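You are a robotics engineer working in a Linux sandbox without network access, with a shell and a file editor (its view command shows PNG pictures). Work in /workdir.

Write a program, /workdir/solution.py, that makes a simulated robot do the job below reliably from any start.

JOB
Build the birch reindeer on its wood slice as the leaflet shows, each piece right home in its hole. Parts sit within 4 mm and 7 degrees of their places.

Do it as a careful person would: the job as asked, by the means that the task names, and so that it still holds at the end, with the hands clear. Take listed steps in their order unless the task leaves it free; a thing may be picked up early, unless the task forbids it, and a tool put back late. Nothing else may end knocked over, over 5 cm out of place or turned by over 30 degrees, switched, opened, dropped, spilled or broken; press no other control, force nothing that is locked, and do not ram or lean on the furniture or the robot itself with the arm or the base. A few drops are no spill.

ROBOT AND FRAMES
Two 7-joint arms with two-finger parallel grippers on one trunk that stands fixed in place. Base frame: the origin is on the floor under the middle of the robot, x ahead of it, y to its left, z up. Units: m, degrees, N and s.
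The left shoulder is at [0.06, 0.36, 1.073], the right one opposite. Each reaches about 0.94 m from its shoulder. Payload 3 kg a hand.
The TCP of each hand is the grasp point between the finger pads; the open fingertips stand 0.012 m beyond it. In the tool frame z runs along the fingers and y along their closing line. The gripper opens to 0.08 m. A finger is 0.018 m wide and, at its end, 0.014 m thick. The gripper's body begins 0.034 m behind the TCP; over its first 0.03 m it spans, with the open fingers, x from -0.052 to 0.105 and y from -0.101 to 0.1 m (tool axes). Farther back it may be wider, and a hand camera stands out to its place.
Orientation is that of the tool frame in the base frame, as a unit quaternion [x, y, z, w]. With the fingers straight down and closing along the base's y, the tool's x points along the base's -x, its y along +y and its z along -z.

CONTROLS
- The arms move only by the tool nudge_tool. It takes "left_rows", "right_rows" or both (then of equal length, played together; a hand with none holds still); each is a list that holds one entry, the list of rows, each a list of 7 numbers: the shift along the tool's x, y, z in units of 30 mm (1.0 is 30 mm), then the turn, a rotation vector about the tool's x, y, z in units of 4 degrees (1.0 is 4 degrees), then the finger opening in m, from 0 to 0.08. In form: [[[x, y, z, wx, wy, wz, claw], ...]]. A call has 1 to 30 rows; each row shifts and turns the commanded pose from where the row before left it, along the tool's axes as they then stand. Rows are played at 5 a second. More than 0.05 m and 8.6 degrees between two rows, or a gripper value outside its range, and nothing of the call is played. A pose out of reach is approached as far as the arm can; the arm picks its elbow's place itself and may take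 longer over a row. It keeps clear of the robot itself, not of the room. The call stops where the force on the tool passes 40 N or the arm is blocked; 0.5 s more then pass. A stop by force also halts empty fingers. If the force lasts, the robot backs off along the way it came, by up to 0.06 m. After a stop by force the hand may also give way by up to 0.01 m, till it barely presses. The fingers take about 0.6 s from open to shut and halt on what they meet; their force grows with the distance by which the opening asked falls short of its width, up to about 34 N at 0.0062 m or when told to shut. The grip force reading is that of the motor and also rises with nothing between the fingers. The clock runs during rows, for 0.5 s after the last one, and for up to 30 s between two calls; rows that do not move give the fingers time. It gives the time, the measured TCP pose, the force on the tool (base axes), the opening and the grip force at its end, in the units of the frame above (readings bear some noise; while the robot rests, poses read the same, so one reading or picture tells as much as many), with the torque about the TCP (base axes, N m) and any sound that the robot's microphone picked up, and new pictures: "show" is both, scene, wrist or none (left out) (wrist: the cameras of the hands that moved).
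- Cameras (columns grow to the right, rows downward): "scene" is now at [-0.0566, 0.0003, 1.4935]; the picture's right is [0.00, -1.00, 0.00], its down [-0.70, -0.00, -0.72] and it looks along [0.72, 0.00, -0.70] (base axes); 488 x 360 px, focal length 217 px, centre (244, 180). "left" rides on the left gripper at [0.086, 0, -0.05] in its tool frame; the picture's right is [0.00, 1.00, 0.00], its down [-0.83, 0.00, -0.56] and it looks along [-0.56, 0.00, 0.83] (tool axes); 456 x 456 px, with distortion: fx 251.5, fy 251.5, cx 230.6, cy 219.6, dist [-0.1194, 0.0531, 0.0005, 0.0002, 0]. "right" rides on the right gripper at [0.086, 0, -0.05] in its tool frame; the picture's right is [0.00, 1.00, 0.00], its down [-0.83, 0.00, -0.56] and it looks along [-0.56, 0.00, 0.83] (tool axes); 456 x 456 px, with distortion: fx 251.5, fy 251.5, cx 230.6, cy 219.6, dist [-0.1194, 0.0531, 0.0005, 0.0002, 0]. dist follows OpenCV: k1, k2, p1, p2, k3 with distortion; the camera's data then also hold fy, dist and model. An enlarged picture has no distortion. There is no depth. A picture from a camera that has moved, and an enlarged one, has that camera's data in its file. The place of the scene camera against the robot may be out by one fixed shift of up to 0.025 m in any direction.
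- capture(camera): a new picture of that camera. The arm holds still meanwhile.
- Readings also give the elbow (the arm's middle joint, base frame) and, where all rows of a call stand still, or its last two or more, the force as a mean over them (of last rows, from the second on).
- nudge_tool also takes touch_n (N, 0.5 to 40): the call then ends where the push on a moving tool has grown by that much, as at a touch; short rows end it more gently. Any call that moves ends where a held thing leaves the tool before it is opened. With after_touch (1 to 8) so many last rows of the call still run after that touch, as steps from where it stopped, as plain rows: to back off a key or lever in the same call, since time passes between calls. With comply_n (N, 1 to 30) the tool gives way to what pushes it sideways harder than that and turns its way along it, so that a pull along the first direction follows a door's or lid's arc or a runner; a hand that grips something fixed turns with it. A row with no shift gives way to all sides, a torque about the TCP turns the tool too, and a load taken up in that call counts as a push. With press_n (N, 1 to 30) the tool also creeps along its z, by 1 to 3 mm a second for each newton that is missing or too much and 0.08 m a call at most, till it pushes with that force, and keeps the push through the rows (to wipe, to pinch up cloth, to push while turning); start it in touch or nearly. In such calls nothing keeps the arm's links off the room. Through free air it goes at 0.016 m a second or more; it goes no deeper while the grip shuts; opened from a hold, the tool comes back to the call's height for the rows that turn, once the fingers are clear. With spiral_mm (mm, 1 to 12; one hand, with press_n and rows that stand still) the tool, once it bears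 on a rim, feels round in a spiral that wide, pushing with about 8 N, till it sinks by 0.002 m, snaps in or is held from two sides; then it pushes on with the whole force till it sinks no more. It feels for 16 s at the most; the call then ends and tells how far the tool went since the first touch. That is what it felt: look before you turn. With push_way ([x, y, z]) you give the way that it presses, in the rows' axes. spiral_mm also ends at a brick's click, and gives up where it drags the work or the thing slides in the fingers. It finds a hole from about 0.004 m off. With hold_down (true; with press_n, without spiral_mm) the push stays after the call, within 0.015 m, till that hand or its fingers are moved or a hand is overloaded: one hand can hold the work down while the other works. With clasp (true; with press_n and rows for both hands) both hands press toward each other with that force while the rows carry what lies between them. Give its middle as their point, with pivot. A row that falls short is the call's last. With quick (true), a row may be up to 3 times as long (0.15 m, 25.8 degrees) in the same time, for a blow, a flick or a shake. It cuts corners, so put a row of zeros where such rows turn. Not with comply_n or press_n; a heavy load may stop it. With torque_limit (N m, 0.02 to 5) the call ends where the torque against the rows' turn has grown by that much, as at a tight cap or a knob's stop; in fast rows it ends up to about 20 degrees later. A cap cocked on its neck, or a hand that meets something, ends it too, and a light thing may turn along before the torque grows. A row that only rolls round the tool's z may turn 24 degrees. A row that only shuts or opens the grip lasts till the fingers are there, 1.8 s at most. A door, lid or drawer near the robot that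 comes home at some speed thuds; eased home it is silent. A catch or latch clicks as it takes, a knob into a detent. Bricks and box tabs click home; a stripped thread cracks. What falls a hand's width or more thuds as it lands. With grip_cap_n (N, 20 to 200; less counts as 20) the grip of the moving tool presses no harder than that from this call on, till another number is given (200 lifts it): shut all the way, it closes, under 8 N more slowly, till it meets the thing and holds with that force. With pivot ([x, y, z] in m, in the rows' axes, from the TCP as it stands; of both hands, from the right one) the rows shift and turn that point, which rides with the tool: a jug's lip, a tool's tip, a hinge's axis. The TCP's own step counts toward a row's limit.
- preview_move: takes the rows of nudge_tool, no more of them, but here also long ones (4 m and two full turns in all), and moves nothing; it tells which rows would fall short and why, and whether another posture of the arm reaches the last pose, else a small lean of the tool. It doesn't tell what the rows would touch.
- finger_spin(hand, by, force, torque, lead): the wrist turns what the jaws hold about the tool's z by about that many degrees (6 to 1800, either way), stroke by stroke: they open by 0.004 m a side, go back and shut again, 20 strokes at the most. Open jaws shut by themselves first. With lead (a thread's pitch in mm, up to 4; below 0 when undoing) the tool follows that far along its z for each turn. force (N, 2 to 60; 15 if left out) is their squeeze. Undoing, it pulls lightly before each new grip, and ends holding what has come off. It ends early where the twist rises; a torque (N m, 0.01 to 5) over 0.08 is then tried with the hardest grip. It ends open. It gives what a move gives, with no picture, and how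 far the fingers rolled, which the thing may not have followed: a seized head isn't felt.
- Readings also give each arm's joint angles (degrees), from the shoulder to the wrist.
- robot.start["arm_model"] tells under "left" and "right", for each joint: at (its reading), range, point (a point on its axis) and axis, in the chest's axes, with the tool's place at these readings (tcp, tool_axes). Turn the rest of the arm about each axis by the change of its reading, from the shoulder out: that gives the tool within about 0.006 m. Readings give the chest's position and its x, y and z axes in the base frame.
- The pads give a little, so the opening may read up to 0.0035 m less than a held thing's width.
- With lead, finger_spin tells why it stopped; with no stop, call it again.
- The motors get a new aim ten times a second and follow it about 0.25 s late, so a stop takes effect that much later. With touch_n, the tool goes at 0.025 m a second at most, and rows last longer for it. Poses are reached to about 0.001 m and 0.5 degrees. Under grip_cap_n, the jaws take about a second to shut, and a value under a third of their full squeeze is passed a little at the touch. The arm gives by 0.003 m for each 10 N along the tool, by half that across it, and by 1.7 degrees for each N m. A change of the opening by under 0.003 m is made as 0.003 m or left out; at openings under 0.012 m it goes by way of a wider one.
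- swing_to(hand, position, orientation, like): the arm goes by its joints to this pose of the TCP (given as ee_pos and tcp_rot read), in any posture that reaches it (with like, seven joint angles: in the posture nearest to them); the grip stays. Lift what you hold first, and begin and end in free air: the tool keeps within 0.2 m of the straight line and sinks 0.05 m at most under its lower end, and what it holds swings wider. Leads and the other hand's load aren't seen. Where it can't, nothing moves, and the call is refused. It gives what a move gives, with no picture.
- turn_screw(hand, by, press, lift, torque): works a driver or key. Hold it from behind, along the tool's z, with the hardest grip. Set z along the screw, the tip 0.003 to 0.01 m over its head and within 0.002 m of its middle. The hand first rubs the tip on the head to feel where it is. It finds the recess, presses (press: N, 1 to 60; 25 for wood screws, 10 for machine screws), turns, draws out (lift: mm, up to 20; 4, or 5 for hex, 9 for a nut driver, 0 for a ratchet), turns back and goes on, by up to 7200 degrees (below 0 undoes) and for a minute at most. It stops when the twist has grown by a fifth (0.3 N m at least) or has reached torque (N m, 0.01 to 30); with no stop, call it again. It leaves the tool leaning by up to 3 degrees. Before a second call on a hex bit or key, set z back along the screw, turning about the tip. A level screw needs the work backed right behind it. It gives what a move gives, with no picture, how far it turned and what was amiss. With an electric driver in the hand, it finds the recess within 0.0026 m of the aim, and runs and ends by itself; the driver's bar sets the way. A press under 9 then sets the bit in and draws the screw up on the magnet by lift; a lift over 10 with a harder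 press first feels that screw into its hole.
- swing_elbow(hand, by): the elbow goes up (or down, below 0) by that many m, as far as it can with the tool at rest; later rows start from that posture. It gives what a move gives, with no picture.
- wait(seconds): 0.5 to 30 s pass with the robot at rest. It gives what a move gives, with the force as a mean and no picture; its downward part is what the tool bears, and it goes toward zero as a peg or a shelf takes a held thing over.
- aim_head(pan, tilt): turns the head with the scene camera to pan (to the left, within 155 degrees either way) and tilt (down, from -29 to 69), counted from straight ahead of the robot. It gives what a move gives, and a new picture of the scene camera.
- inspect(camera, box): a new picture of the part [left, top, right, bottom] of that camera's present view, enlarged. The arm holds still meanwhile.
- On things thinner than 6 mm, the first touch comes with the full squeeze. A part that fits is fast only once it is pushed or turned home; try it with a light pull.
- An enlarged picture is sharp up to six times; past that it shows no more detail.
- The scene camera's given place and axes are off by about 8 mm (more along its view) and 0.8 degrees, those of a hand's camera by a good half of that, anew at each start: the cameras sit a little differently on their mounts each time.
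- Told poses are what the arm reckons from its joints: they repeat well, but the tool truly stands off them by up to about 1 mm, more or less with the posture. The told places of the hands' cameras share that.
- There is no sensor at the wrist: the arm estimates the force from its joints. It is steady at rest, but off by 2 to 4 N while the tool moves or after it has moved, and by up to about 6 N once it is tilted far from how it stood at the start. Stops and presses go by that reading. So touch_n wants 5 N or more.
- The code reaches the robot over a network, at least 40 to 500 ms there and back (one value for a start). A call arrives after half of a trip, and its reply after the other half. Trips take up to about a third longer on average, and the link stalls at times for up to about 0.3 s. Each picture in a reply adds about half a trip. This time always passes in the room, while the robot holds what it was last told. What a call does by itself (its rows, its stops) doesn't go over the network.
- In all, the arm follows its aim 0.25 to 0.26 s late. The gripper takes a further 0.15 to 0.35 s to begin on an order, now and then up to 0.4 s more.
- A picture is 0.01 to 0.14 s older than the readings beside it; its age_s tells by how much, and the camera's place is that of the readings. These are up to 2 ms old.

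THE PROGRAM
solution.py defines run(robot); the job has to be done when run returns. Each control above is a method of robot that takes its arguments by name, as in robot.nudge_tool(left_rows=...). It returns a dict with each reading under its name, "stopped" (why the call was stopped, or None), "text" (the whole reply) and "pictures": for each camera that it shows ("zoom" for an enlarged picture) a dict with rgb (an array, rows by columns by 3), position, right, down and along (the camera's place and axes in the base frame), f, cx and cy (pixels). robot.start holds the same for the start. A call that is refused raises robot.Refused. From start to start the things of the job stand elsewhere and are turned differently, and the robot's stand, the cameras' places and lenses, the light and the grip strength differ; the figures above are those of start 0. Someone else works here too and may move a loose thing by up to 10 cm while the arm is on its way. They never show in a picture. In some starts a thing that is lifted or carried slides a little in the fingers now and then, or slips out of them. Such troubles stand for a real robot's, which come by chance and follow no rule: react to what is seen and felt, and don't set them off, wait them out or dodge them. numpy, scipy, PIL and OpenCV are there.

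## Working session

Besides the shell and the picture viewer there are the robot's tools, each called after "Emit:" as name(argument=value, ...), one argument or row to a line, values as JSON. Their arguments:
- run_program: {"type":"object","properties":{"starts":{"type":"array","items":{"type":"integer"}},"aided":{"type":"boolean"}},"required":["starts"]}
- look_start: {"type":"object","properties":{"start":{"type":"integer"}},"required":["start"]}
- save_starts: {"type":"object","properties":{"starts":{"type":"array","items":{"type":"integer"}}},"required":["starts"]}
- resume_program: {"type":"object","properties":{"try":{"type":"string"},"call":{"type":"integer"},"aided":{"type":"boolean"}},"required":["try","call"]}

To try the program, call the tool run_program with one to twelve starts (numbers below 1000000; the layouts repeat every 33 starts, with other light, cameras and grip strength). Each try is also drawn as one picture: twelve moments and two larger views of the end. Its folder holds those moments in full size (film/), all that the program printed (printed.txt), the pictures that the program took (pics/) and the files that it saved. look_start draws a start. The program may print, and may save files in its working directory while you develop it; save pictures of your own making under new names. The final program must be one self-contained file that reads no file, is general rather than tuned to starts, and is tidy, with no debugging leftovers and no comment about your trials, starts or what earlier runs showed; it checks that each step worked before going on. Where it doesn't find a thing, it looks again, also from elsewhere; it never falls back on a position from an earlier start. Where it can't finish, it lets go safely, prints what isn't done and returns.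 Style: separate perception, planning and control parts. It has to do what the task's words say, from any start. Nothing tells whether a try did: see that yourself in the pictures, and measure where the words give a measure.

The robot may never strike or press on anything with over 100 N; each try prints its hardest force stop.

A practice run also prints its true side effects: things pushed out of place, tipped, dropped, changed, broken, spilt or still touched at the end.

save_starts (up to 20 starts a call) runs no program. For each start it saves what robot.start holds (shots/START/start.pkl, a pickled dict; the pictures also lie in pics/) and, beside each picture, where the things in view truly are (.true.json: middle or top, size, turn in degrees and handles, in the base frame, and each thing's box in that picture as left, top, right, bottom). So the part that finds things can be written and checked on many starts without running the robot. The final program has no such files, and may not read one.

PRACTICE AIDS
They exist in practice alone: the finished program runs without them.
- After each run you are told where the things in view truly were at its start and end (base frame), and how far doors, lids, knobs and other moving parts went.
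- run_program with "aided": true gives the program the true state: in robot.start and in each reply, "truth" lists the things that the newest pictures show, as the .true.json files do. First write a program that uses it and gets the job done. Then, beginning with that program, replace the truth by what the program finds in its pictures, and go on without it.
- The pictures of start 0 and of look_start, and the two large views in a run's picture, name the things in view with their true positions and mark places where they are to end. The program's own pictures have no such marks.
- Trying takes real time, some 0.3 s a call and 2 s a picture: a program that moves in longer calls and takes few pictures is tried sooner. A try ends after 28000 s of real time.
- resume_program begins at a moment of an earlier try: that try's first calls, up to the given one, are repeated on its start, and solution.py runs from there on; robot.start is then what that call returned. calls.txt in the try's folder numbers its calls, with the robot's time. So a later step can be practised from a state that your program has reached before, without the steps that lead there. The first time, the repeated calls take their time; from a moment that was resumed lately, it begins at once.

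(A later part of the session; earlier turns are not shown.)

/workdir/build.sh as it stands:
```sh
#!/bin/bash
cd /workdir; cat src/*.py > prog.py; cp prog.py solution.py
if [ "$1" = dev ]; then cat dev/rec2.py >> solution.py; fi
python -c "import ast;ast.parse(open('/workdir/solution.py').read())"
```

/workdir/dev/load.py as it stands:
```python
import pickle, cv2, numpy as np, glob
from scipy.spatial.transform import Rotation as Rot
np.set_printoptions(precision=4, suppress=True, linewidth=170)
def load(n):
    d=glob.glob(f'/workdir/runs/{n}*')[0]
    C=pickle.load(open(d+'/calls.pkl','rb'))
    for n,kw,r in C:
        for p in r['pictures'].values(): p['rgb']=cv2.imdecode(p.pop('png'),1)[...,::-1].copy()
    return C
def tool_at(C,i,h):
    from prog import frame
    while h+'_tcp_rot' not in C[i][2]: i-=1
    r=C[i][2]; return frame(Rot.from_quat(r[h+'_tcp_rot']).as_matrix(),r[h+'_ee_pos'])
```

```bash
cd /workdir && awk '$1>826' runs/028_start93/log.txt | cut -c1-220 | head -150
```

```text
 827.0 measure #91 antler SEATED x2 sup 0.61 n466 d [ 0.1  0.4 -0.4] [-1.   0.8  0.6] 
 827.0 check antler proud -0.4 twist 0.6 
 827.0 >> The antler is in.
 827.0 -- S23 call 523 add nose
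 827.0 plan_fetch nose right 1.2 tilt 10 grip [0. 0. 6.]  
 849.4    !! 535 ['heard: thud']
 849.4 measure #92 nose STANDING x2 sup 0.43 n138 d [ 1.  -0.9 -0.1] [-0.3  0.5 -0. ] 
 849.4 measure #93 nose FALLEN x2 sup 0.44 n140 d [ 1.4 -1.  -0.4] [-0.   1.4 -0. ] 
 849.4 >> Setback: the nose is not where it was.
 849.4 -- S24 call 536 take_stock
 914.1 find slice[815   1 764]-86 
 914.1 plan_review [array([-0.25,  0.07,  0.25]), array([-0.17, -0.2 ,  0.25])] (2.0s)
 925.2 measure #94 slice GUIDE x1 sup 0.81 n253 d [ 0.5  0.8 -0.2] [ 0.2  0.1 -0.3] 
 930.2 measure #95 slice GUIDE x1 sup 0.83 n316 d [-0.3  0.4 -0.1] [0.1 0.1 0.4] 
 930.2 measure #96 nose SEATED x2 sup 0.26 n26 d [-1.6  0.7 -8.3] [ 0. -0. -0.] 
 930.2 measure #97 leg SEATED x2 sup 0.57 n38 d [ 0.2 -0.2  0. ] [ 0.2 -0.3 -0. ] 
 930.2 check leg proud 0.8 twist -0.0 
 930.2 measure #98 leg SEATED x2 sup 0.84 n89 d [-0.1  0.  -0. ] [ 0.4 -0.1 -0. ] 
 930.2 check leg proud 0.6 twist -0.0 
 930.2 measure #99 leg SEATED x2 sup 0.87 n31 d [ 0.4  0.3 -0. ] [0.1 0.6 0. ] 
 930.2 check leg proud 0.7 twist -0.0 
 930.2 measure #100 leg SEATED x2 sup 0.74 n88 d [-0.2  0.1  0. ] [-0.5  0.4 -0. ] 
 930.2 check leg proud 0.6 twist 0.0 
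 930.2 measure #101 body SEATED x2 sup 0.85 n225 d [0.1 0.  0.1] [0.2 0.1 0.2] 
 930.2 check body proud 0.8 twist 0.0 
 930.2 measure #102 tail SEATED x2 sup 0.69 n96 d [-0.4 -0.1 -0.1] [ 0. -0.  0.] 
 930.2 check tail proud 0.4 twist -0.0 
 930.2 measure #103 collar SEATED x2 sup 0.70 n133 d [ 0.9 -0.6 -0.9] [ 1.8  0.2 -0. ] 
 930.2 check collar proud -0.9 twist -0.0 
 930.2 measure #104 head WOBBLE x2 sup 0.78 n374 d [ 0.1 -0.2  0.7] [0.8 0.4 0.2] 
 930.2 check head proud 1.3 twist 0.5 
 930.2 measure #105 antler SEATED x2 sup 0.54 n468 d [ 0.4  0.7 -0.4] [-0.2  0.4  0.7] 
 930.2 check antler proud -0.6 twist -0.1 
 930.2 measure #106 antler SEATED x2 sup 0.51 n518 d [ 0.2 -0.2 -0.2] [-0.2 -0.8 -0.9] 
 930.2 check antler proud -0.5 twist -0.3 
 930.2 find leg block[751 284 760]-58 antler block[ 779 -225  760]177 nose[ 691 -153  750]134! (2.2s)
 930.2 -- S25 call 584 add nose
 930.2 plan_fetch nose right 3.2 tilt 12 grip [-5.61  0.    2.81]  
 944.7 measure #107 nose STANDING x2 sup 0.42 n156 d [0.9 0.2 0. ] [-0.  -0.   2.6] 
 944.7 measure #108 nose FALLEN x2 sup 0.41 n164 d [ 0.9  0.2 -0.2] [-0.9 -1.2 -1.8] 
 944.7 plan_fetch nose right 3.5 tilt 20 grip [-5.61  0.    2.81]  
 951.8 measure #109 nose STANDING x2 sup 0.42 n162 d [ 0.  0. -0.] [-0.  -0.  -0.6] 
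 951.8 measure #110 nose FALLEN x2 sup 0.43 n162 d [ 0.   0.  -0.1] [-0.1 -0.4 -0.8] 
 958.3 home_in miss [ 0.41 -0.05  0.69] 0.30 
 959.6 take width 18.3 
 961.4 -- S26 call 603 put_in nose
 961.4 plan_peek [  0.1  -13.76  -2.58] tilt 19 
 977.3 measure #111 head WOBBLE x1 sup 0.91 n74 d [-0.2 -0.4  0. ] [ 0.4 -0.4  0.1] 
 977.3 measure #112 head ? x1 sup 0.93 n114 d [-0.  -0.6  0.2] [-1.   0.   0.1] 
 977.3 measure #113 nose LOAD x2 sup 0.38 n85 d [-4.  -0.1  3.3] [0.  6.8 0.1] 
 977.3 measure #114 nose SLID x2 sup 0.40 n84 d [-2.2 -0.1  1.8] [0.  9.8 0.5] 
 977.3 measure #115 nose SLID x2 sup 0.36 n86 d [-5.5 -0.1  2.1] [-0.  -4.4 -0.4] 
 977.3 measure #116 nose SLID x2 sup 0.36 n97 d [-2.7  0.   4.9] [-0.  16.3  0.2] 
 977.3 measure #117 nose SLID x2 sup 0.37 n75 d [-8.4 -0.1  2.7] [-0.  -2.4 -0.2] 
 977.3 measure #118 nose SLID x2 sup 0.41 n82 d [2. 0. 4.] [-0.   3.7  0.1] 
 977.3 measure #119 nose SLID x2 sup 0.35 n73 d [-10.2  -0.    2.9] [-0.1 -4.5 -0.2] 
 977.3 measure #120 nose SLID x2 sup 0.41 n82 d [3.1 0.  6. ] [-0.  18.5  0. ] 
 977.3 line_up eye-tip [ 85. 100. 338.] arm err [ 0.5  0.  -0.2] load [10.8   0.1   8.14] (1.8s)
 988.7 plan_peek [  0.34 -29.51  -5.41] tilt 23 
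1000.0 measure #121 head WOBBLE x1 sup 0.84 n133 d [ 0.4  0.2 -0.2] [-0.2  0.2 -0.2] 
1000.0 measure #122 head ? x1 sup 0.96 n118 d [-1.2 -0.6 -0. ] [-0.7 -0.2  0.2] 
1000.0 measure #123 nose LOAD x2 sup 0.39 n114 d [ 3.9 -0.  -3.2] [-0.  -2.2 -0.3] 
1000.0 measure #124 nose SLID x2 sup 0.41 n137 d [ 4.7  0.2 -3.7] [ -0. -20.   0.] 
1000.0 measure #125 nose SLID x2 sup 0.39 n85 d [ 0.7 -0.  -4.7] [-0.   2.6 -0.2] 
1000.0 measure #126 nose SLID x2 sup 0.41 n137 d [ 7.3  0.3 -1.4] [ 0.1 -1.6 -0.6] 
1000.0 measure #127 nose SLID x2 sup 0.38 n82 d [-2.8 -0.  -5.3] [ 0.  -0.9  0.1] 
1000.0 measure #128 nose SLID x2 sup 0.40 n140 d [ 8.6 -0.1  2. ] [-0.1  5.4  0.2] 
1000.0 measure #129 nose SLID x2 sup 0.38 n81 d [-6.3 -0.  -5. ] [-0.   0.9 -0.1] 
1000.0 measure #130 nose SLID x2 sup 0.40 n137 d [11.4  0.1  5. ] [-0.1  3.   0.3] 
1000.0 line_up eye-tip [-125.  225.   90.] arm err [ 0.5 -1.2 -0.3] load [8.09 0.16 3.68] (1.9s)
1009.0 home_in miss [-0.53  0.09  0.17] 0.16 
1010.6 glide at [0.3 6.4 1.3] lag [ 0.7 -0.4 -0.4] F [-0.1, -1.9, 1.4] w 18.3 
1010.6 measure #131 head WOBBLE x1 sup 0.85 n64 d [-0.6 -0.  -0. ] [-0.5  0.3 -0.3] 
1010.6 measure #132 head ? x1 sup 0.95 n120 d [-0.6 -0.7 -0. ] [-0.2 -0.3  0.4] 
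1010.6 measure #133 nose LOAD x2 sup 0.59 n37 d [ 0.3 -0.2 -0. ] [ 0.  0. -0.] 
1010.6 measure #134 nose SLID x2 sup 0.58 n37 d [ 0.2 -0.2 -0. ] [ 0. -0.  0.] 
1010.6 measure #135 nose SLID x2 sup 0.58 n37 d [-2.  -0.2 -0.6] [ 0. -0. -0.] 
1010.6 measure #136 nose SLID x2 sup 0.65 n37 d [-1.7  0.   4.2] [ 0.1  0.1 -0.4] 
1010.6 measure #137 nose SLID x2 sup 0.57 n37 d [-4.2 -0.2 -0.6] [-0.  0. -0.] 
1010.6 measure #138 nose SLID x2 sup 0.53 n47 d [-0.1  0.1  5.9] [ 0.2 -0.3 -0.7] 
1010.6 measure #139 nose SLID x2 sup 0.58 n37 d [-6.5 -0.2 -0. ] [ 0. -0. -0.] 
1010.6 measure #140 nose SLID x2 sup 0.51 n68 d [1.3 0.1 7.7] [ 0.2 -7.5 -0.3] 
1010.6 line_up eye-tip [-125.  181.   81.] arm err [ 0.4 -0.5 -0.2] load [12.57  0.16  4.48] (1.6s)
1010.6 has_entered False [-4.03 -0.88 -7.33] (1.6s)
1016.9 slide_in False (1.6s)
1016.9 >> Setback: the nose cannot be put in as it is held.
1016.9 -- S27 call 634 take_stock
1044.6 find slice[813   3 764]116 
1044.6 plan_review [array([-0.19,  0.16,  0.25]), array([0.07, 0.08, 0.38])] 
1049.7 measure #141 slice GUIDE x1 sup 0.81 n289 d [-0.8 -0.1  0. ] [-0.2  0.   0.4] 
1056.8 measure #142 slice GUIDE x1 sup 0.82 n175 d [-0.3  0.1 -0.1] [ 0.2  0.  -0.2] 
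1056.8 measure #143 nose SEATED x2 sup 0.00 n0 d [0. 0. 0.] [-0.  0.  0.] 
1056.8 measure #144 leg SEATED x2 sup 0.70 n26 d [-0.7  0.1 -0. ] [-0.3  0.  -0. ] 
1056.8 check leg proud 0.7 twist -0.0 
1056.8 measure #145 leg SEATED x2 sup 0.61 n44 d [ 0.2  0.1 -0. ] [0.1 0.1 0. ] 
1056.8 check leg proud 0.6 twist -0.0 
1056.8 measure #146 leg SEATED x2 sup 0.50 n10 d [ 0.4 -0.2  0. ] [-0.  -0.1  0. ] 
1056.8 check leg proud 0.0 twist 0.0 
1056.8 measure #147 leg SEATED x2 sup 0.83 n45 d [-0.2 -0.5  0. ] [-0.  0.  0.] 
1056.8 check leg proud 0.6 twist 0.0 
1056.8 measure #148 body SEATED x2 sup 0.83 n221 d [-0.   0.   0.1] [ 0.  -0.1 -0. ] 
1056.8 check body proud 0.9 twist -0.0 
1056.8 measure #149 tail SEATED x2 sup 0.81 n96 d [ 0.  -0.2  0.7] [-0. -0. -0.] 
1056.8 check tail proud 1.1 twist -0.0 
1056.8 measure #150 collar SEATED x2 sup 0.67 n107 d [ 0.8 -0.1  0.3] [0.9 0.9 0. ] 
1056.8 check collar proud -0.8 twist -0.0 
1056.8 measure #151 head WOBBLE x2 sup 0.81 n384 d [-0.3 -0.   0.4] [-0.1  0.  -0.2] 
1056.8 check head proud 1.1 twist 0.4 
1056.8 measure #152 antler SEATED x2 sup 0.64 n511 d [-0.8 -0.4  0.1] [ 0.3  0.5 -0.7] 
1056.8 check antler proud -0.5 twist -0.7 
1056.8 measure #153 antler SEATED x2 sup 0.58 n461 d [0.1 0.1 0.2] [-0.3  0.9  0.5] 
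1056.8 check antler proud -0.3 twist 0.1 
1056.8 -- S28 call 656 add nose
1056.8 -- S29 call 656 put_in nose
1056.8 >> Setback: the nose cannot be put in as it is held.
1056.8 -- S30 call 656 take_stock
1066.2 -- S31 call 659 put_down
1073.7 measure #154 nose LOAD x1 sup 0.44 n59 d [ 1.9 -0.1  1.5] [ 0. -0. -0.] 
1073.7 measure #155 nose SLID x1 sup 0.47 n59 d [ 2.1 -0.   1.4] [ 0. -0. -0.] 
1073.7 measure #156 nose SLID x1 sup 0.63 n41 d [-1.1 -0.1 -0. ] [-0.   0.1 -0.1] 
1073.7 measure #157 nose SLID x1 sup 0.44 n67 d [ 5.  -0.   3.5] [ 0.1 -0.  -0.4] 
1073.7 measure #158 nose SLID x1 sup 0.84 n30 d [-4.4 -0.1 -0.7] [ 0.  0. -0.] 
1073.7 measure #159 nose SLID x1 sup 0.42 n69 d [ 6.9 -0.   6.4] [ 0.1 -0.1 -0.2] 
1073.7 measure #160 nose SLID x1 sup 0.83 n29 d [-7.7 -0.1 -0.4] [ 0. -0. -0.] 
1073.7 measure #161 nose SLID x1 sup 0.38 n66 d [ 8.1 -0.1  9.7] [-0.  0.  0.] 
1078.8 home_in miss [ 0.21 -0.07  0.1 ] 0.38 
1080.1 glide at [0.3 0.  0.1] lag [ 0.1 -0.1  3.4] F [-2.5, -1.4, 6.6] w 17.5 
1150.5 find slice[815   2 764]-93 
1150.5 plan_review [array([-0.25,  0.07,  0.25]), array([-0.17, -0.2 ,  0.25])] (1.8s)
1161.3 measure #162 slice GUIDE x1 sup 0.80 n269 d [ 0.3  0.  -0.1] [ 0.2  0.  -0.3] 
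1166.5 measure #163 slice GUIDE x1 sup 0.82 n308 d [ 0.5  0.2 -0.2] [ 0.1 -0.2  0.3] 
1166.5 measure #164 nose SEATED x2 sup 0.29 n26 d [-1.6  0.8 -8.3] [ 0. -0. -0.] 
1166.5 measure #165 leg SEATED x2 sup 0.63 n39 d [0.6 0.1 0. ] [ 0.5 -0.3  0. ] 
1166.5 check leg proud 0.8 twist -0.0 
1166.5 measure #166 leg SEATED x2 sup 0.83 n89 d [-0.2  0.  -0. ] [ 0.2 -0.1  0. ] 
1166.5 check leg proud 0.6 twist -0.0 
1166.5 measure #167 leg SEATED x2 sup 0.89 n32 d [ 0.1 -0.3  0. ] [-0.1  0.4 -0. ] 
1166.5 check leg proud 0.7 twist -0.0 
1166.5 measure #168 leg SEATED x2 sup 0.75 n89 d [ 0.2  0.3 -0. ] [-0.3 -0.2  0. ] 
1166.5 check leg proud 0.6 twist 0.0 
1166.5 measure #169 body SEATED x2 sup 0.85 n225 d [ 0.  -0.1  0.1] [0.2 0.1 0.1] 
1166.5 check body proud 1.0 twist 0.1 
1166.5 measure #170 tail SEATED x2 sup 0.68 n96 d [ 0.1  0.  -0.5] [ 0. -0.  0.] 
1166.5 check tail proud 0.5 twist -0.0 
1166.5 measure #171 collar SEATED x2 sup 0.71 n131 d [-0.9  0.3  0.1] [ 1.  -0.7  0. ] 
1166.5 check collar proud -0.7 twist -0.0 
1166.5 measure #172 head WOBBLE x2 sup 0.79 n374 d [0.2 0.2 0.2] [0.3 0.2 0.1] 
1166.5 check head proud 1.2 twist 0.4 
1166.5 measure #173 antler SEATED x2 sup 0.49 n468 d [0.5 0.2 0.2] [-0.3  0.   1.8] 
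1166.5 check antler proud -0.3 twist 1.1 
```

View /workdir/runs/028_start93/film.png

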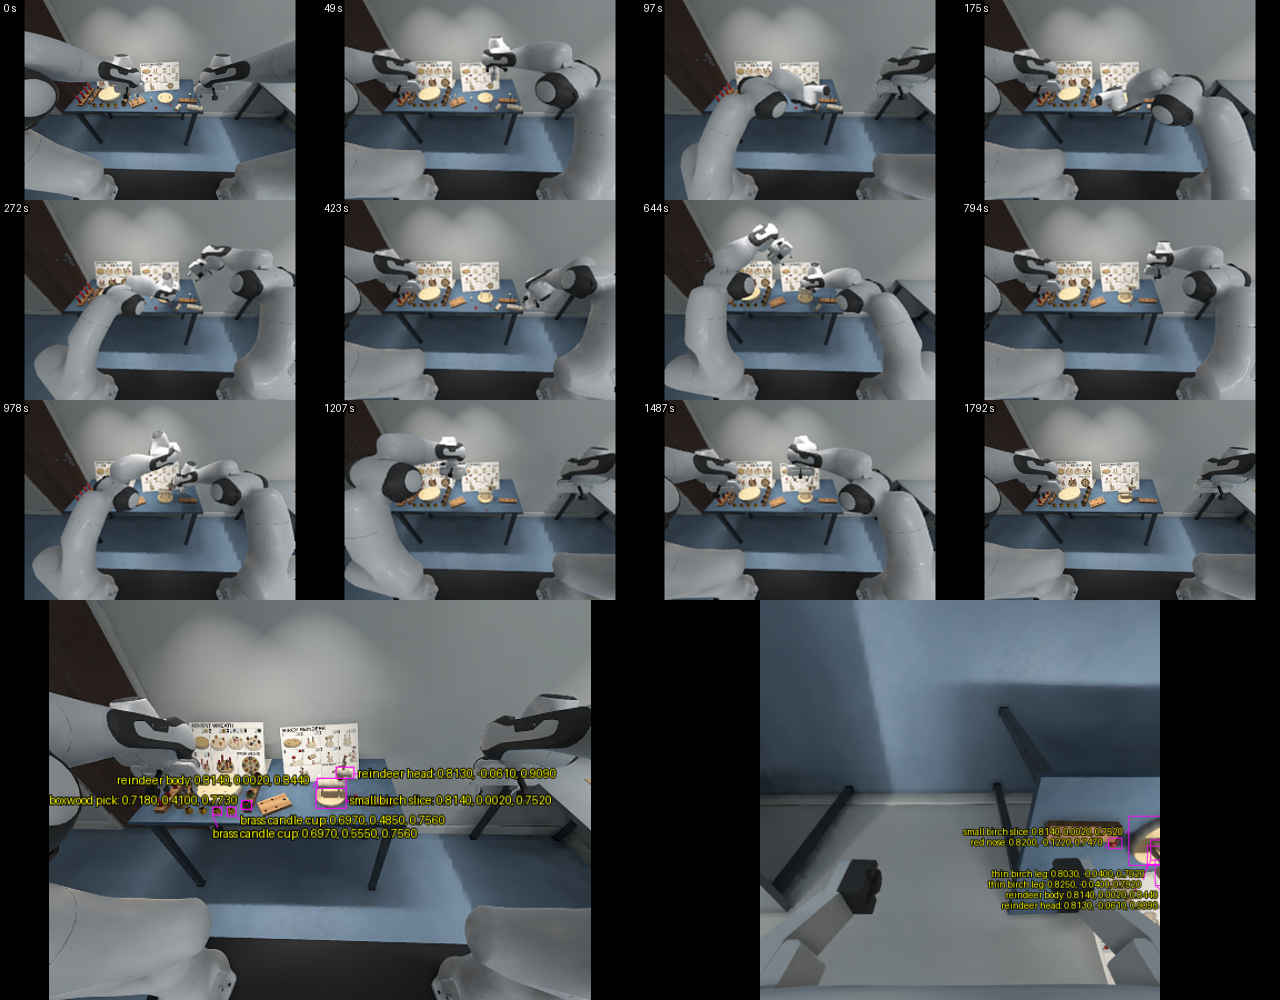

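```bash
cd /workdir && cat dev/vmeas.py && export OMP_NUM_THREADS=1 && python dev/vmeas.py 028_start93 300 92 107 109 113 123 133 2>&1 | tail -3
```

```text
"""vmeas.py run size idx...: pictures of measurements with the fitted edges."""
import sys,glob; sys.path.insert(0,'dev'); sys.path.insert(0,'.')
from load import *
def tiles(run,size,ids,dots=True):
    C=load(run); M,_=pickle.load(open(glob.glob(f'runs/{run}*')[0]+'/meas.pkl','rb')); out=[]
    for i in ids:
        for v in M[i]['views']:
            im=C[v['pic']][2]['pictures']['zoom']['rgb'][...,::-1]; k=size/len(im); im=cv2.resize(im,(size,size),interpolation=cv2.INTER_CUBIC)
            if dots:
                for p in (v['dots']+.5)*k-.5: cv2.circle(im,tuple(int(c*4) for c in p),4,(0,255,0),-1,cv2.LINE_AA,2)
            cv2.putText(im,f"#{i} {M[i]['name']} {M[i]['support']:.2f} p{v['pic']}",(3,14),0,0.45,(0,255,255),1,cv2.LINE_AA); out.append(im)
    return out
def save(T,cols):
    T=T+[T[0]*0]*(-len(T)%cols); cv2.imwrite('/tmp/w.png',np.vstack([np.hstack(T[i:i+cols]) for i in range(0,len(T),cols)]))
if __name__=='__main__':
    size=int(sys.argv[2]); T=tiles(sys.argv[1],size,map(int,sys.argv[3:])); save(T,min(len(T),1600//size))
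```

View /tmp/w.png

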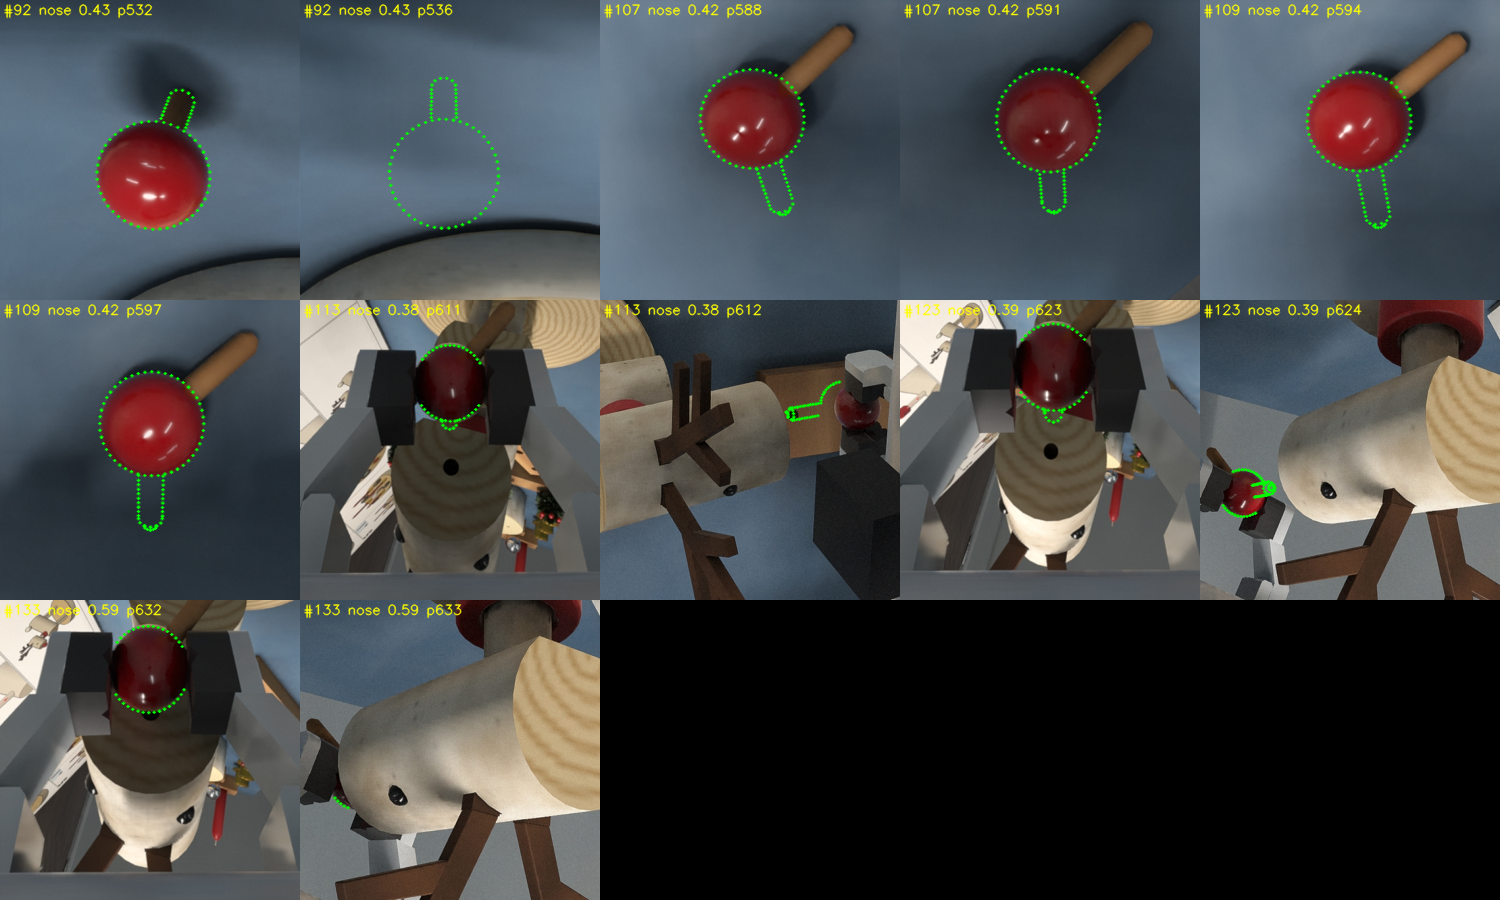

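```bash
cd /workdir && export OMP_NUM_THREADS=1 && awk '$1>1000' runs/028_start82/log.txt | grep -v "SEATED\|check \|GUIDE\|plan_review\|head WOBBLE" | cut -c1-200 | head -70; python dev/vmeas.py 028_start82 260 122 137 2>&1 | tail -3; for k in nose tail; do for lw in STANDING LOAD SEATED; do echo $k $lw $(grep -h "measure.* $k $lw" runs/02[0-8]*/log.txt | awk '{print $8"/"$9}' | sort | tr '\n' ' '); done; done
```

```text
1003.2 measure #108 nose STANDING x2 sup 0.71 n105 d [ 0.5 -0.8  0.8] [-0.   0.1 -0. ] 
1009.2 home_in miss [-0.44 -0.07  0.06] 0.13 
1010.4 take width 18.4 
1012.3 -- S29 call 659 put_in nose
1012.3 plan_peek [ 12.98 -20.13  51.44] tilt 79 
1015.1    !! 660 ['heard: thud, thud', 'stopped in row 10 (left hand): the held thing left the tool; the commanded pose is now the measured one']
1015.1 >> Setback: the nose is no longer in the left hand.
1015.1 -- S30 call 660 take_stock
1069.0 find slice[845 160 764]118 
1084.9 find antler block[746 -58 760]-173 leg block[670 416 760]91 nose[699  12 751]95! (1.9s)
1084.9 -- S31 call 704 add nose
1084.9 plan_rescue nose left 17.5 tilt 0 grip [ 6.38 -2.49 -5.3 ] R (2.8s)
1084.9 plan_fetch nose left 17.5 tilt 0 grip [ 6.38 -2.49 -5.3 ] R (5.6s)
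1110.5 measure #122 nose STANDING x2 sup 0.35 n167 d [ 0.6 -0.3  0.9] [-0.   0.   3.8] 
1110.5 measure #123 nose FALLEN x2 sup 0.38 n165 d [ 0.3 -0.1  0.2] [-0.4 -0.1 -0.2] 
1110.5 >> Setback: the nose is not where it was.
1110.5 -- S32 call 715 take_stock
1169.5 find slice[843 161 764]-100 
1184.2 find antler block[746 -57 760]-173 leg block[670 415 760]92 nose[699  13 752]83! 
1184.2 -- S33 call 763 add nose
1184.2 plan_rescue nose right 17.6 tilt 0 grip [ 6.03 -1.04 -5.62] R (2.9s)
1184.2 plan_fetch nose right 17.6 tilt 0 grip [ 6.03 -1.04 -5.62] R (5.6s)
1210.2 measure #137 nose STANDING x2 sup 0.47 n116 d [ 0.1 -0.2  0.4] [ 0.  -0.  -2.6] 
1210.2 measure #138 nose FALLEN x2 sup 0.50 n107 d [ 0.8 -0.4 -1.1] [-1.7 -0.2 -1.4] 
1216.6 home_in miss [ 1.19 -0.16  5.91] 0.43 
1217.9    !! 779 ['stopped in row 1 (right hand): the force on the tool passed its limit at 40 N (the readings are from after the stop); the commanded pose is now the measured one']
1221.2 >> Setback: the right hand was stopped: stopped in row 1 (right hand): the force on the tool passed its limit at 40 N (the readings are from after the stop); the commanded pose is now the measu
1221.2 -- S34 call 781 take_stock
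1283.8 find slice[844 160 764]119 
1296.7 find antler block[748 -60 760]6 leg block[670 415 760]92 nose[702  20 752]30! (1.7s)
1296.7 -- S35 call 829 add nose
1296.7 plan_rescue nose NONE (3.6s)
1296.7 plan_fetch nose NONE (6.6s)
1296.7 >> Setback: no way was found to bring the nose to its place.
1296.7 -- S36 call 829 take_stock
1372.1 find slice[844 160 764]119 
1388.3 find antler block[748 -61 760]6 leg block[670 415 760]92 nose[701  20 751]97! (1.8s)
1388.3 -- S37 call 880 add nose
1388.3 plan_rescue nose left 17.4 tilt 0 grip [ 5.85 -3.09 -2.54] R (2.8s)
1388.3 plan_fetch nose left 17.4 tilt 0 grip [ 5.85 -3.09 -2.54] R (5.7s)
1410.7 measure #165 nose STANDING x2 sup 0.44 n164 d [1.2 0.1 0.7] [ 0.1 -0.  -4.1] 
1410.7 measure #166 nose FALLEN x2 sup 0.40 n164 d [0.9 0.2 0.2] [-0.2 -0.   0.1] 
1417.1 home_in miss [-0.14 -0.77  2.17] 0.32 
1418.8 take width 18.0 
1420.7 -- S38 call 895 put_down
1427.8 measure #167 nose LOAD x1 sup 0.17 n74 d [ 0.   0.3 -0.4] [-0.  -0.1  0. ] 
1427.8 measure #168 nose SLID x1 sup 0.17 n74 d [ 0.3  0.2 -0.5] [-0.   0.2 -0. ] 
1427.8 measure #169 nose SLID x1 sup 0.19 n77 d [-1.2  0.1 -0. ] [ 0.1 -2.3 -0.3] 
1427.8 measure #170 nose SLID x1 sup 0.21 n61 d [1.7 0.4 0.4] [ 0.  -0.3 -0.1] 
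1427.8 measure #171 nose SLID x1 sup 0.21 n80 d [-3.1  0.   2.1] [-0.1  2.2  0.2] 
1427.8 measure #172 nose SLID x1 sup 0.20 n61 d [-1.3  0.1  1.5] [-0.1 -0.1  0.2] 
1427.8 measure #173 nose SLID x1 sup 0.44 n61 d [-10.3   0.1   6.6] [-0.7 14.4 -0.2] 
1427.8 measure #174 nose SLID x1 sup 0.25 n58 d [ 2.2 -0.1 -2.2] [-0.  0.  0.] 
1433.8    !! 900 ['left hand out of reach, approached as far as the arm can: row 15 (row 15: joint 5 at its end (1 is at the shoulder); short by 0.002 m and 4.0 degrees)']
1433.8 >> Setback: the left hand fell short of its goal.
1433.8 -- S39 call 900 take_stock
1433.8 -- S40 call 900 put_down
1433.8 >> Setback: there is no place to put the nose down.
1433.8 -- S41 call 900 take_stock
1433.8 -- S42 call 900 put_down
1433.8 >> Setback: there is no place to put the nose down.
1433.8 -- S43 call 900 take_stock
1433.8 -- S44 call 900 put_down
1433.8 >> Setback: there is no place to put the nose down.
1433.8 -- S45 call 900 put_down
1433.8 >> Not done: clearing the left hand, as there is no place to put the nose down.
1433.8 >> Not done: nose
nose STANDING 0.35/n167 0.38/n164 0.39/n164 0.40/n164 0.42/n156 0.42/n162 0.43/n138 0.44/n164 0.46/n154 0.47/n116 0.47/n160 0.50/n156 0.63/n116 0.68/n96 0.71/n105 0.74/n132 0.79/n147 0.80/n96 0.82/n147 0.82/n164 0.88/n142 0.92/n48
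nose LOAD 0.17/n74 0.31/n69 0.38/n85 0.39/n114 0.42/n113 0.44/n59 0.56/n140 0.56/n79 0.59/n37 0.61/n130 0.61/n139 0.61/n143 0.62/n67 0.62/n80 0.63/n82 0.65/n63 0.66/n113 0.66/n37 0.68/n99 0.70/n112 0.70/n48 0.72/n103 0.75/n64 0.76/n64 0.85/n41
nose SEATED 0.00/n0 0.23/n22 0.25/n28 0.26/n26 0.26/n26 0.29/n26 0.30/n31 0.31/n54 0.31/n54 0.35/n48 0.39/n27 0.39/n34 0.45/n22 0.45/n34 0.46/n22 0.56/n70 0.57/n74 0.57/n90 0.60/n87 0.61/n93 0.66/n63 0.67/n63 0.69/n49 0.69/n74 0.69/n92 0.70/n50 0.74/n65 0.75/n80 0.80/n96 0.82/n32 0.82/n66 0.84/n81
tail STANDING 0.04/n73 0.79/n139 0.83/n166 0.84/n150 0.84/n156 0.84/n162 0.85/n96 0.87/n152 0.87/n78 0.91/n96
tail LOAD 0.59/n86 0.72/n102 0.72/n84 0.73/n128 0.74/n102 0.75/n124 0.75/n128 0.78/n125 0.79/n125 0.80/n55 0.81/n106 0.82/n133 0.83/n73 0.86/n89 0.90/n88 0.90/n90 0.92/n87 0.92/n92 0.95/n104
tail SEATED 0.13/n96 0.16/n62 0.20/n71 0.21/n72 0.21/n96 0.23/n71 0.25/n100 0.45/n96 0.49/n48 0.57/n75 0.58/n96 0.58/n96 0.58/n97 0.60/n96 0.60/n97 0.61/n96 0.62/n96 0.62/n96 0.65/n96 0.66/n96 0.67/n84 0.67/n96 0.67/n96 0.68/n96 0.69/n96 0.69/n96 0.70/n96 0.71/n96 0.71/n96 0.72/n96 0.76/n98 0.78/n96 0.79/n91 0.80/n96 0.81/n96 0.82/n96 0.82/n96 0.85/n96 0.86/n96 0.86/n96 0.91/n96
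```

View /tmp/w.png

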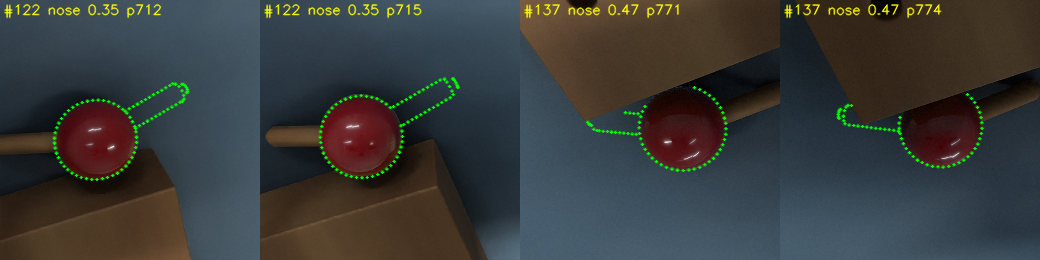

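```bash
cd /workdir && export OMP_NUM_THREADS=1 && awk '$1>1170' runs/028_start93/log.txt | grep -v "leg SEATED\|check leg\|GUIDE\|plan_review\|SLID\|body\|tail\|collar" | cut -c1-170 | tail -75
```

```text
1525.9 measure #230 antler SEATED x2 sup 0.58 n483 d [-0.8 -0.2 -0.1] [ 0.1 -1.1  1.5] 
1525.9 check antler proud -0.4 twist 1.7 
1525.9 measure #231 antler SEATED x2 sup 0.53 n522 d [ 0.3  0.1 -0.1] [0.1 0.7 0.5] 
1525.9 check antler proud -0.2 twist 0.7 
1525.9 find leg block[750 284 760]121 antler block[ 779 -224  760]177 nose[666   6 750]99! (1.8s)
1525.9 -- S40 call 927 add nose
1525.9 plan_fetch nose right 3.3 tilt 22 grip [-5.61  0.    2.81]  
1546.8 measure #232 nose STANDING x2 sup 0.38 n164 d [1.  0.  0.1] [ 0.  -0.  -2.3] 
1546.8 measure #233 nose FALLEN x2 sup 0.37 n164 d [ 1.   0.  -0.3] [ 1.1 -0.3 -1.7] 
1546.8 >> Setback: the nose is not where it was.
1546.8 -- S41 call 938 take_stock
1607.3 find slice[815   1 764]-92 
1623.4 measure #236 nose SEATED x2 sup 0.26 n26 d [-1.5  0.7 -8.4] [ 0. -0. -0.] 
1623.4 measure #244 head WOBBLE x2 sup 0.81 n374 d [0.1 0.1 0. ] [0.5 0.1 0.1] 
1623.4 check head proud 1.2 twist 0.3 
1623.4 measure #245 antler SEATED x2 sup 0.49 n469 d [0.7 0.1 0.3] [-0.2  0.9 -0.7] 
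1623.4 check antler proud -0.0 twist 1.0 
1623.4 measure #246 antler SEATED x2 sup 0.48 n518 d [-0.4  0.  -0.3] [-0.5 -1.  -0.7] 
1623.4 check antler proud -0.4 twist 0.1 
1623.4 find leg block[751 284 760]-59 antler block[ 779 -224  760]177 nose[666   5 750]99! (2.0s)
1623.4 -- S42 call 986 add nose
1623.4 plan_fetch nose right 3.2 tilt 13 grip [-4.39  0.    5.86]  
1639.2 measure #247 nose STANDING x2 sup 0.63 n116 d [0.5 0.4 0.1] [-0.1 -0.  -2.8] 
1639.2 measure #248 nose FALLEN x2 sup 0.68 n109 d [ 0.5  0.4 -0.5] [-1.7  0.3  1.9] 
1645.6 home_in miss [1.6  0.89 3.65] 0.50 
1646.9 take width 18.3 
1648.8 -- S43 call 1000 put_in nose
1648.8 plan_peek [  1.15  -9.15 -27.11] tilt 44 
1662.6 measure #249 head WOBBLE x1 sup 0.88 n36 d [0.1 0.1 0.1] [ 0.2 -0.2 -0. ] 
1662.6 measure #250 head ? x1 sup 0.90 n88 d [-1.1 -0.8 -0.1] [-0.5 -0.1 -0. ] 
1662.6 measure #251 nose LOAD x2 sup 0.56 n79 d [-4.2 -0.  -1.3] [-0.1  2.6 -0.2] 
1662.6 line_up eye-tip [-127.  223.   77.] arm err [ 0.8 -1.1 -0.2] load [4.39 0.12 7.04] (1.9s)
1669.9 plan_peek [ -7.17 -18.09  20.94] tilt 22 
1682.6 measure #259 head WOBBLE x1 sup 0.78 n45 d [ 0.2 -0.3  0.2] [-0.8  0.  -0.3] 
1682.6 measure #260 head ? x1 sup 0.92 n76 d [-1.1  0.1  0.4] [ 0.3 -0.5  0.6] 
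1682.6 measure #261 nose LOAD x2 sup 0.42 n113 d [-0.2 -0.1  0.3] [ 0.  -0.2  0. ] 
1682.6 line_up eye-tip [ 56. 169. 201.] arm err [-0.5 -1.  -0.9] load [4.66 0.22 7.24] (2.0s)
1691.2 home_in miss [ 0.09 -0.29  0.13] 0.32 
1692.9 glide at [0.1 6.  1.2] lag [ 0.3  0.  -0. ] F [0.5, -2.4, 0.5] w 18.3 
1692.9 measure #269 head WOBBLE x1 sup 0.83 n19 d [0.1 0.2 0.1] [-0.2 -0.   0.2] 
1692.9 measure #270 head ? x1 sup 0.81 n23 d [-0.3 -0.3 -0. ] [ 0.1 -0.4  0.2] 
1692.9 measure #271 nose LOAD x2 sup 0.66 n37 d [-0.2 -0.1  0.3] [-0.  0. -0.] 
1692.9 line_up eye-tip [ 49. 144. 221.] arm err [ 0.2 -0.2 -0.3] load [4.97 0.3  7.5 ] 
1692.9 has_entered True [ 0.42 -0.05 -4.37] 
1695.5 glide at [ 0.1 11.9  2.1] lag [ 0.3 -0.1 -0.2] F [0.3, -2.0, 0.2] w 18.3 
1697.2 glide at [-0.2 17.9  2.9] lag [ 0.1 -0.  -0.4] F [0.0, -2.0, 1.1] w 18.3 
1698.0 slide_in True 
1699.3    !! 1032 ['heard: thud']
1702.2 measure #272 nose SEATED x2 sup 0.35 n48 d [ 0.   0.5 -0.3] [-0. -0.  0.] 
1702.2 check nose proud 0.5 twist 0.0 
1702.2 >> The nose is in.
1702.2 -- S44 call 1035 approve
1725.4 measure #282 head WOBBLE x2 sup 0.61 n418 d [ 0.8 -0.2  0.3] [ 1.1  0.9 -0.5] 
1725.4 check head proud 1.9 twist 0.2 
1725.4 measure #283 antler SEATED x2 sup 0.60 n494 d [-0.   1.1  1.9] [ 0.2 -1.  -0.6] 
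1725.4 check antler proud 3.2 twist 0.2 
1725.4 measure #284 antler SEATED x2 sup 0.53 n526 d [ 0.9 -1.3  2.4] [-0.4  0.8  0.1] 
1725.4 check antler proud 3.4 twist 0.0 
1725.4 measure #285 nose SEATED x2 sup 0.39 n27 d [ 1.3 -1.1 -2.8] [-0. -0.  0.] 
1725.4 check nose proud 1.0 twist 0.0 
1725.4 -- S45 call 1047 correct antler
1741.9 measure #286 antler ARMS x1 sup 0.80 n92 d [0.1 0.1 0.3] [ 0.1 -0.   0.1] 
1748.8 home_in miss [-0.1  -0.   -1.04] 0.29 
1750.1 take width 3.9 
1772.1 measure #296 head WOBBLE x2 sup 0.41 n437 d [1.1 0.2 0.6] [ 0.1 -0.1 -0.1] 
1772.1 check head proud 3.2 twist 0.2 (10.2s)
1772.1 measure #297 antler SEATED x2 sup 0.22 n428 d [-1.8 -0.7  1.4] [-0.3 -0.3  1.6] 
1772.1 check antler GONE 
1772.1 >> The antler is no longer in its place.
1772.1 measure #298 antler SEATED x2 sup 0.34 n520 d [ 2.2 -0.6  2.9] [ 0.1 -2.   1.5] 
1772.1 check antler proud 10.2 twist 1.5 
1772.1 measure #299 nose SEATED x2 sup 0.23 n22 d [0. 0. 0.] [-0. -0.  0.] 
1772.1 check nose proud 0.0 twist 0.0 
1772.1 >> Setback: a part has come off again.
1792.3 >> Not done: antler
```

```bash
cd /workdir && grep -B3 -A3 "no way there" runs/028_start79/log.txt | cut -c1-200 | head -40; cat dev/state.py dev/load.py dev/ed.py
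```

```text
 474.8 take width 50.8 
 476.9 -- S10 call 260 put_in body
 476.9 plan_peek [24.28  3.42 19.14] tilt 37 
 482.3 >> Setback: a move of the right hand was refused: it found no way there; nothing moved.
 482.3 -- S11 call 262 take_stock
 513.3 find slice[788  87 763]92 
 513.3 plan_review [array([0.08, 0.25, 0.17]), array([-0.13,  0.22,  0.18])] 
--
 698.9 take width 20.4 
 701.0 -- S17 call 381 put_in tail
 701.0 plan_peek [-24.81  -3.38  13.92] tilt 40 
 703.7 >> Setback: a move of the right hand was refused: it found no way there; nothing moved.
 703.7 -- S18 call 382 take_stock
 731.1 find slice[788  86 763]97 
 731.1 plan_review [array([-0.17,  0.19,  0.21]), array([0.05, 0.23, 0.25])] 
--
 741.9 -- S19 call 402 add tail
 741.9 -- S20 call 402 put_in tail
 750.2 plan_peek [-24.76   3.12  14.08] tilt 40 
 754.4 >> Setback: a move of the right hand was refused: it found no way there; nothing moved.
 754.4 -- S21 call 406 take_stock
 782.1 find slice[788  87 763]91 
 782.1 plan_review [array([-0.19,  0.17,  0.21]), array([0.05, 0.23, 0.25])] 
"""state.py run S: builds solution.py so that it resumes from that snapshot; builder(run,S) restores it offline."""
import sys,glob,pickle,base64,zlib,os; sys.path.insert(0,'.'); sys.path.insert(0,'dev')
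import numpy as np
def state(run,k):
    d=glob.glob(f'runs/{run}*')[0]; st=pickle.load(open(d+'/calls.pkl','rb'))[0][2]
    for o in sorted(glob.glob('runs/*_'+d.split('_')[-1]+'/states.pkl')):
        if 'left' not in st['pictures'] or 'right' not in st['pictures']: st=pickle.load(open(o.replace('states','calls'),'rb'))[0][2]
    st={**st,'pictures':{c:dict(f=p['f'],cx=p['cx'],cy=p['cy'],rgb=range(456)) for c,p in st['pictures'].items()}} if st['pictures'] else st
    return st,pickle.load(open(d+'/states.pkl','rb'))[k]
def builder(run,k):
    import solution as S
    st,s=state(run,k)
    class R: start=st; Refused=Exception
    S.RESUME=None; S.REC=S.Rec.__new__(S.Rec); S.REC.t=0; S.REC.calls=[]; b=S.Builder(R); S.restore(b,s); return b
if __name__=='__main__':
    st,s=state(sys.argv[1],int(sys.argv[2])); os.system('./build.sh dev')
    open('solution.py','a').write(f"import base64,zlib\nRESUME = pickle.loads(zlib.decompress(base64.b64decode({base64.b64encode(zlib.compress(pickle.dumps((st,s))))!r})))\n"+''.join(open(f).read() for f in sys.argv[3:]))
    print('resume at call',s['call'],s['why'])
import pickle, cv2, numpy as np, glob
from scipy.spatial.transform import Rotation as Rot
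np.set_printoptions(precision=4, suppress=True, linewidth=170)
def load(n):
    d=glob.glob(f'/workdir/runs/{n}*')[0]
    C=pickle.load(open(d+'/calls.pkl','rb'))
    for n,kw,r in C:
        for p in r['pictures'].values(): p['rgb']=cv2.imdecode(p.pop('png'),1)[...,::-1].copy()
    return C
def tool_at(C,i,h):
    from prog import frame
    while h+'_tcp_rot' not in C[i][2]: i-=1
    r=C[i][2]; return frame(Rot.from_quat(r[h+'_tcp_rot']).as_matrix(),r[h+'_ee_pos'])
def sub(p,a,b):
    p='/workdir/'+({'head':'src/00_head.py','geo':'src/10_geometry.py','mod':'src/20_models.py','per':'src/30_perception.py','edg':'src/35_edges.py','pla':'src/40_planning.py','con':'src/50_control.py','job':'src/60_job.py','rec':'dev/rec2.py'}.get(p,p))
    s=open(p).read(); assert s.count(a)==1,(p,a,s.count(a)); open(p,'w').write(s.replace(a,b))
def between(p,a,z,b):
    """replace from the start of a up to (not including) z"""
    p='/workdir/'+({'head':'src/00_head.py','geo':'src/10_geometry.py','mod':'src/20_models.py','per':'src/30_perception.py','edg':'src/35_edges.py','pla':'src/40_planning.py','con':'src/50_control.py','job':'src/60_job.py','rec':'dev/rec2.py'}.get(p,p))
    s=open(p).read(); assert s.count(a)==1,(p,a,s.count(a)); i=s.index(a); j=s.index(z,i+len(a)) if z else len(s); open(p,'w').write(s[:i]+b+s[j:])
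```

```bash
cd /workdir && export OMP_NUM_THREADS=1 && awk '$1>1702' runs/028_start93/log.txt | cut -c1-150 | grep -v "leg SEATED\|check leg"; python dev/vmeas.py 028_start93 400 272 282 296 2>&1 | tail -3
```

```text
1702.2 measure #272 nose SEATED x2 sup 0.35 n48 d [ 0.   0.5 -0.3] [-0. -0.  0.] 
1702.2 check nose proud 0.5 twist 0.0 
1702.2 >> The nose is in.
1702.2 -- S44 call 1035 approve
1709.3 plan_review [array([-0.19, -0.19,  0.24]), array([-0.14,  0.01,  0.36])] (1.9s)
1716.9 measure #273 slice GUIDE x1 sup 0.79 n305 d [-0.4 -0.2 -0.4] [-0.1  0.1  0.3] 
1725.4 measure #274 slice GUIDE x1 sup 0.76 n178 d [-0.4 -0.2  0.7] [-0.1  0.2 -0. ] 
1725.4 measure #279 body SEATED x2 sup 0.83 n189 d [0. 0. 0.] [-0.2 -0.1 -0. ] 
1725.4 check body proud 1.2 twist 0.0 
1725.4 measure #280 tail SEATED x2 sup 0.58 n97 d [ 0.4 -0.4  0.3] [-0.1  0.1 -0. ] 
1725.4 check tail proud 1.0 twist -0.0 
1725.4 measure #281 collar SEATED x2 sup 0.70 n99 d [ 0.1 -0.3  0.1] [ 0.6  0.3 -0. ] 
1725.4 check collar proud -0.6 twist -0.0 
1725.4 measure #282 head WOBBLE x2 sup 0.61 n418 d [ 0.8 -0.2  0.3] [ 1.1  0.9 -0.5] 
1725.4 check head proud 1.9 twist 0.2 
1725.4 measure #283 antler SEATED x2 sup 0.60 n494 d [-0.   1.1  1.9] [ 0.2 -1.  -0.6] 
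1725.4 check antler proud 3.2 twist 0.2 
1725.4 measure #284 antler SEATED x2 sup 0.53 n526 d [ 0.9 -1.3  2.4] [-0.4  0.8  0.1] 
1725.4 check antler proud 3.4 twist 0.0 
1725.4 measure #285 nose SEATED x2 sup 0.39 n27 d [ 1.3 -1.1 -2.8] [-0. -0.  0.] 
1725.4 check nose proud 1.0 twist 0.0 
1725.4 -- S45 call 1047 correct antler
1741.9 measure #286 antler ARMS x1 sup 0.80 n92 d [0.1 0.1 0.3] [ 0.1 -0.   0.1] 
1748.8 home_in miss [-0.1  -0.   -1.04] 0.29 
1750.1 take width 3.9 
1758.9 plan_review [array([-0.17, -0.21,  0.25]), array([ 0.09, -0.16,  0.34])] (1.9s)
1765.7 measure #287 slice GUIDE x1 sup 0.84 n305 d [1.4 0.9 0.1] [ 0.1 -0.3 -0.1] 
1772.1 measure #288 slice GUIDE x1 sup 0.69 n133 d [-0.7  0.5 -0.2] [-0.2  0.1 -0. ] 
1772.1 measure #293 body SEATED x2 sup 0.79 n194 d [-0. -0. -0.] [ 0.2  0.1 -0.1] 
1772.1 check body proud 1.2 twist -0.0 
1772.1 measure #294 tail SEATED x2 sup 0.78 n96 d [-0.3  0.6 -0.5] [-0. -0. -0.] 
1772.1 check tail proud 0.4 twist -0.0 
1772.1 measure #295 collar SEATED x2 sup 0.80 n85 d [ 0.9 -0.5  0.9] [ 0.  -0.3 -0. ] 
1772.1 check collar proud 0.4 twist -0.0 
1772.1 measure #296 head WOBBLE x2 sup 0.41 n437 d [1.1 0.2 0.6] [ 0.1 -0.1 -0.1] 
1772.1 check head proud 3.2 twist 0.2 (10.2s)
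1772.1 measure #297 antler SEATED x2 sup 0.22 n428 d [-1.8 -0.7  1.4] [-0.3 -0.3  1.6] 
1772.1 check antler GONE 
1772.1 >> The antler is no longer in its place.
1772.1 measure #298 antler SEATED x2 sup 0.34 n520 d [ 2.2 -0.6  2.9] [ 0.1 -2.   1.5] 
1772.1 check antler proud 10.2 twist 1.5 
1772.1 measure #299 nose SEATED x2 sup 0.23 n22 d [0. 0. 0.] [-0. -0.  0.] 
1772.1 check nose proud 0.0 twist 0.0 
1772.1 >> Setback: a part has come off again.
1792.3 >> Not done: antler
```

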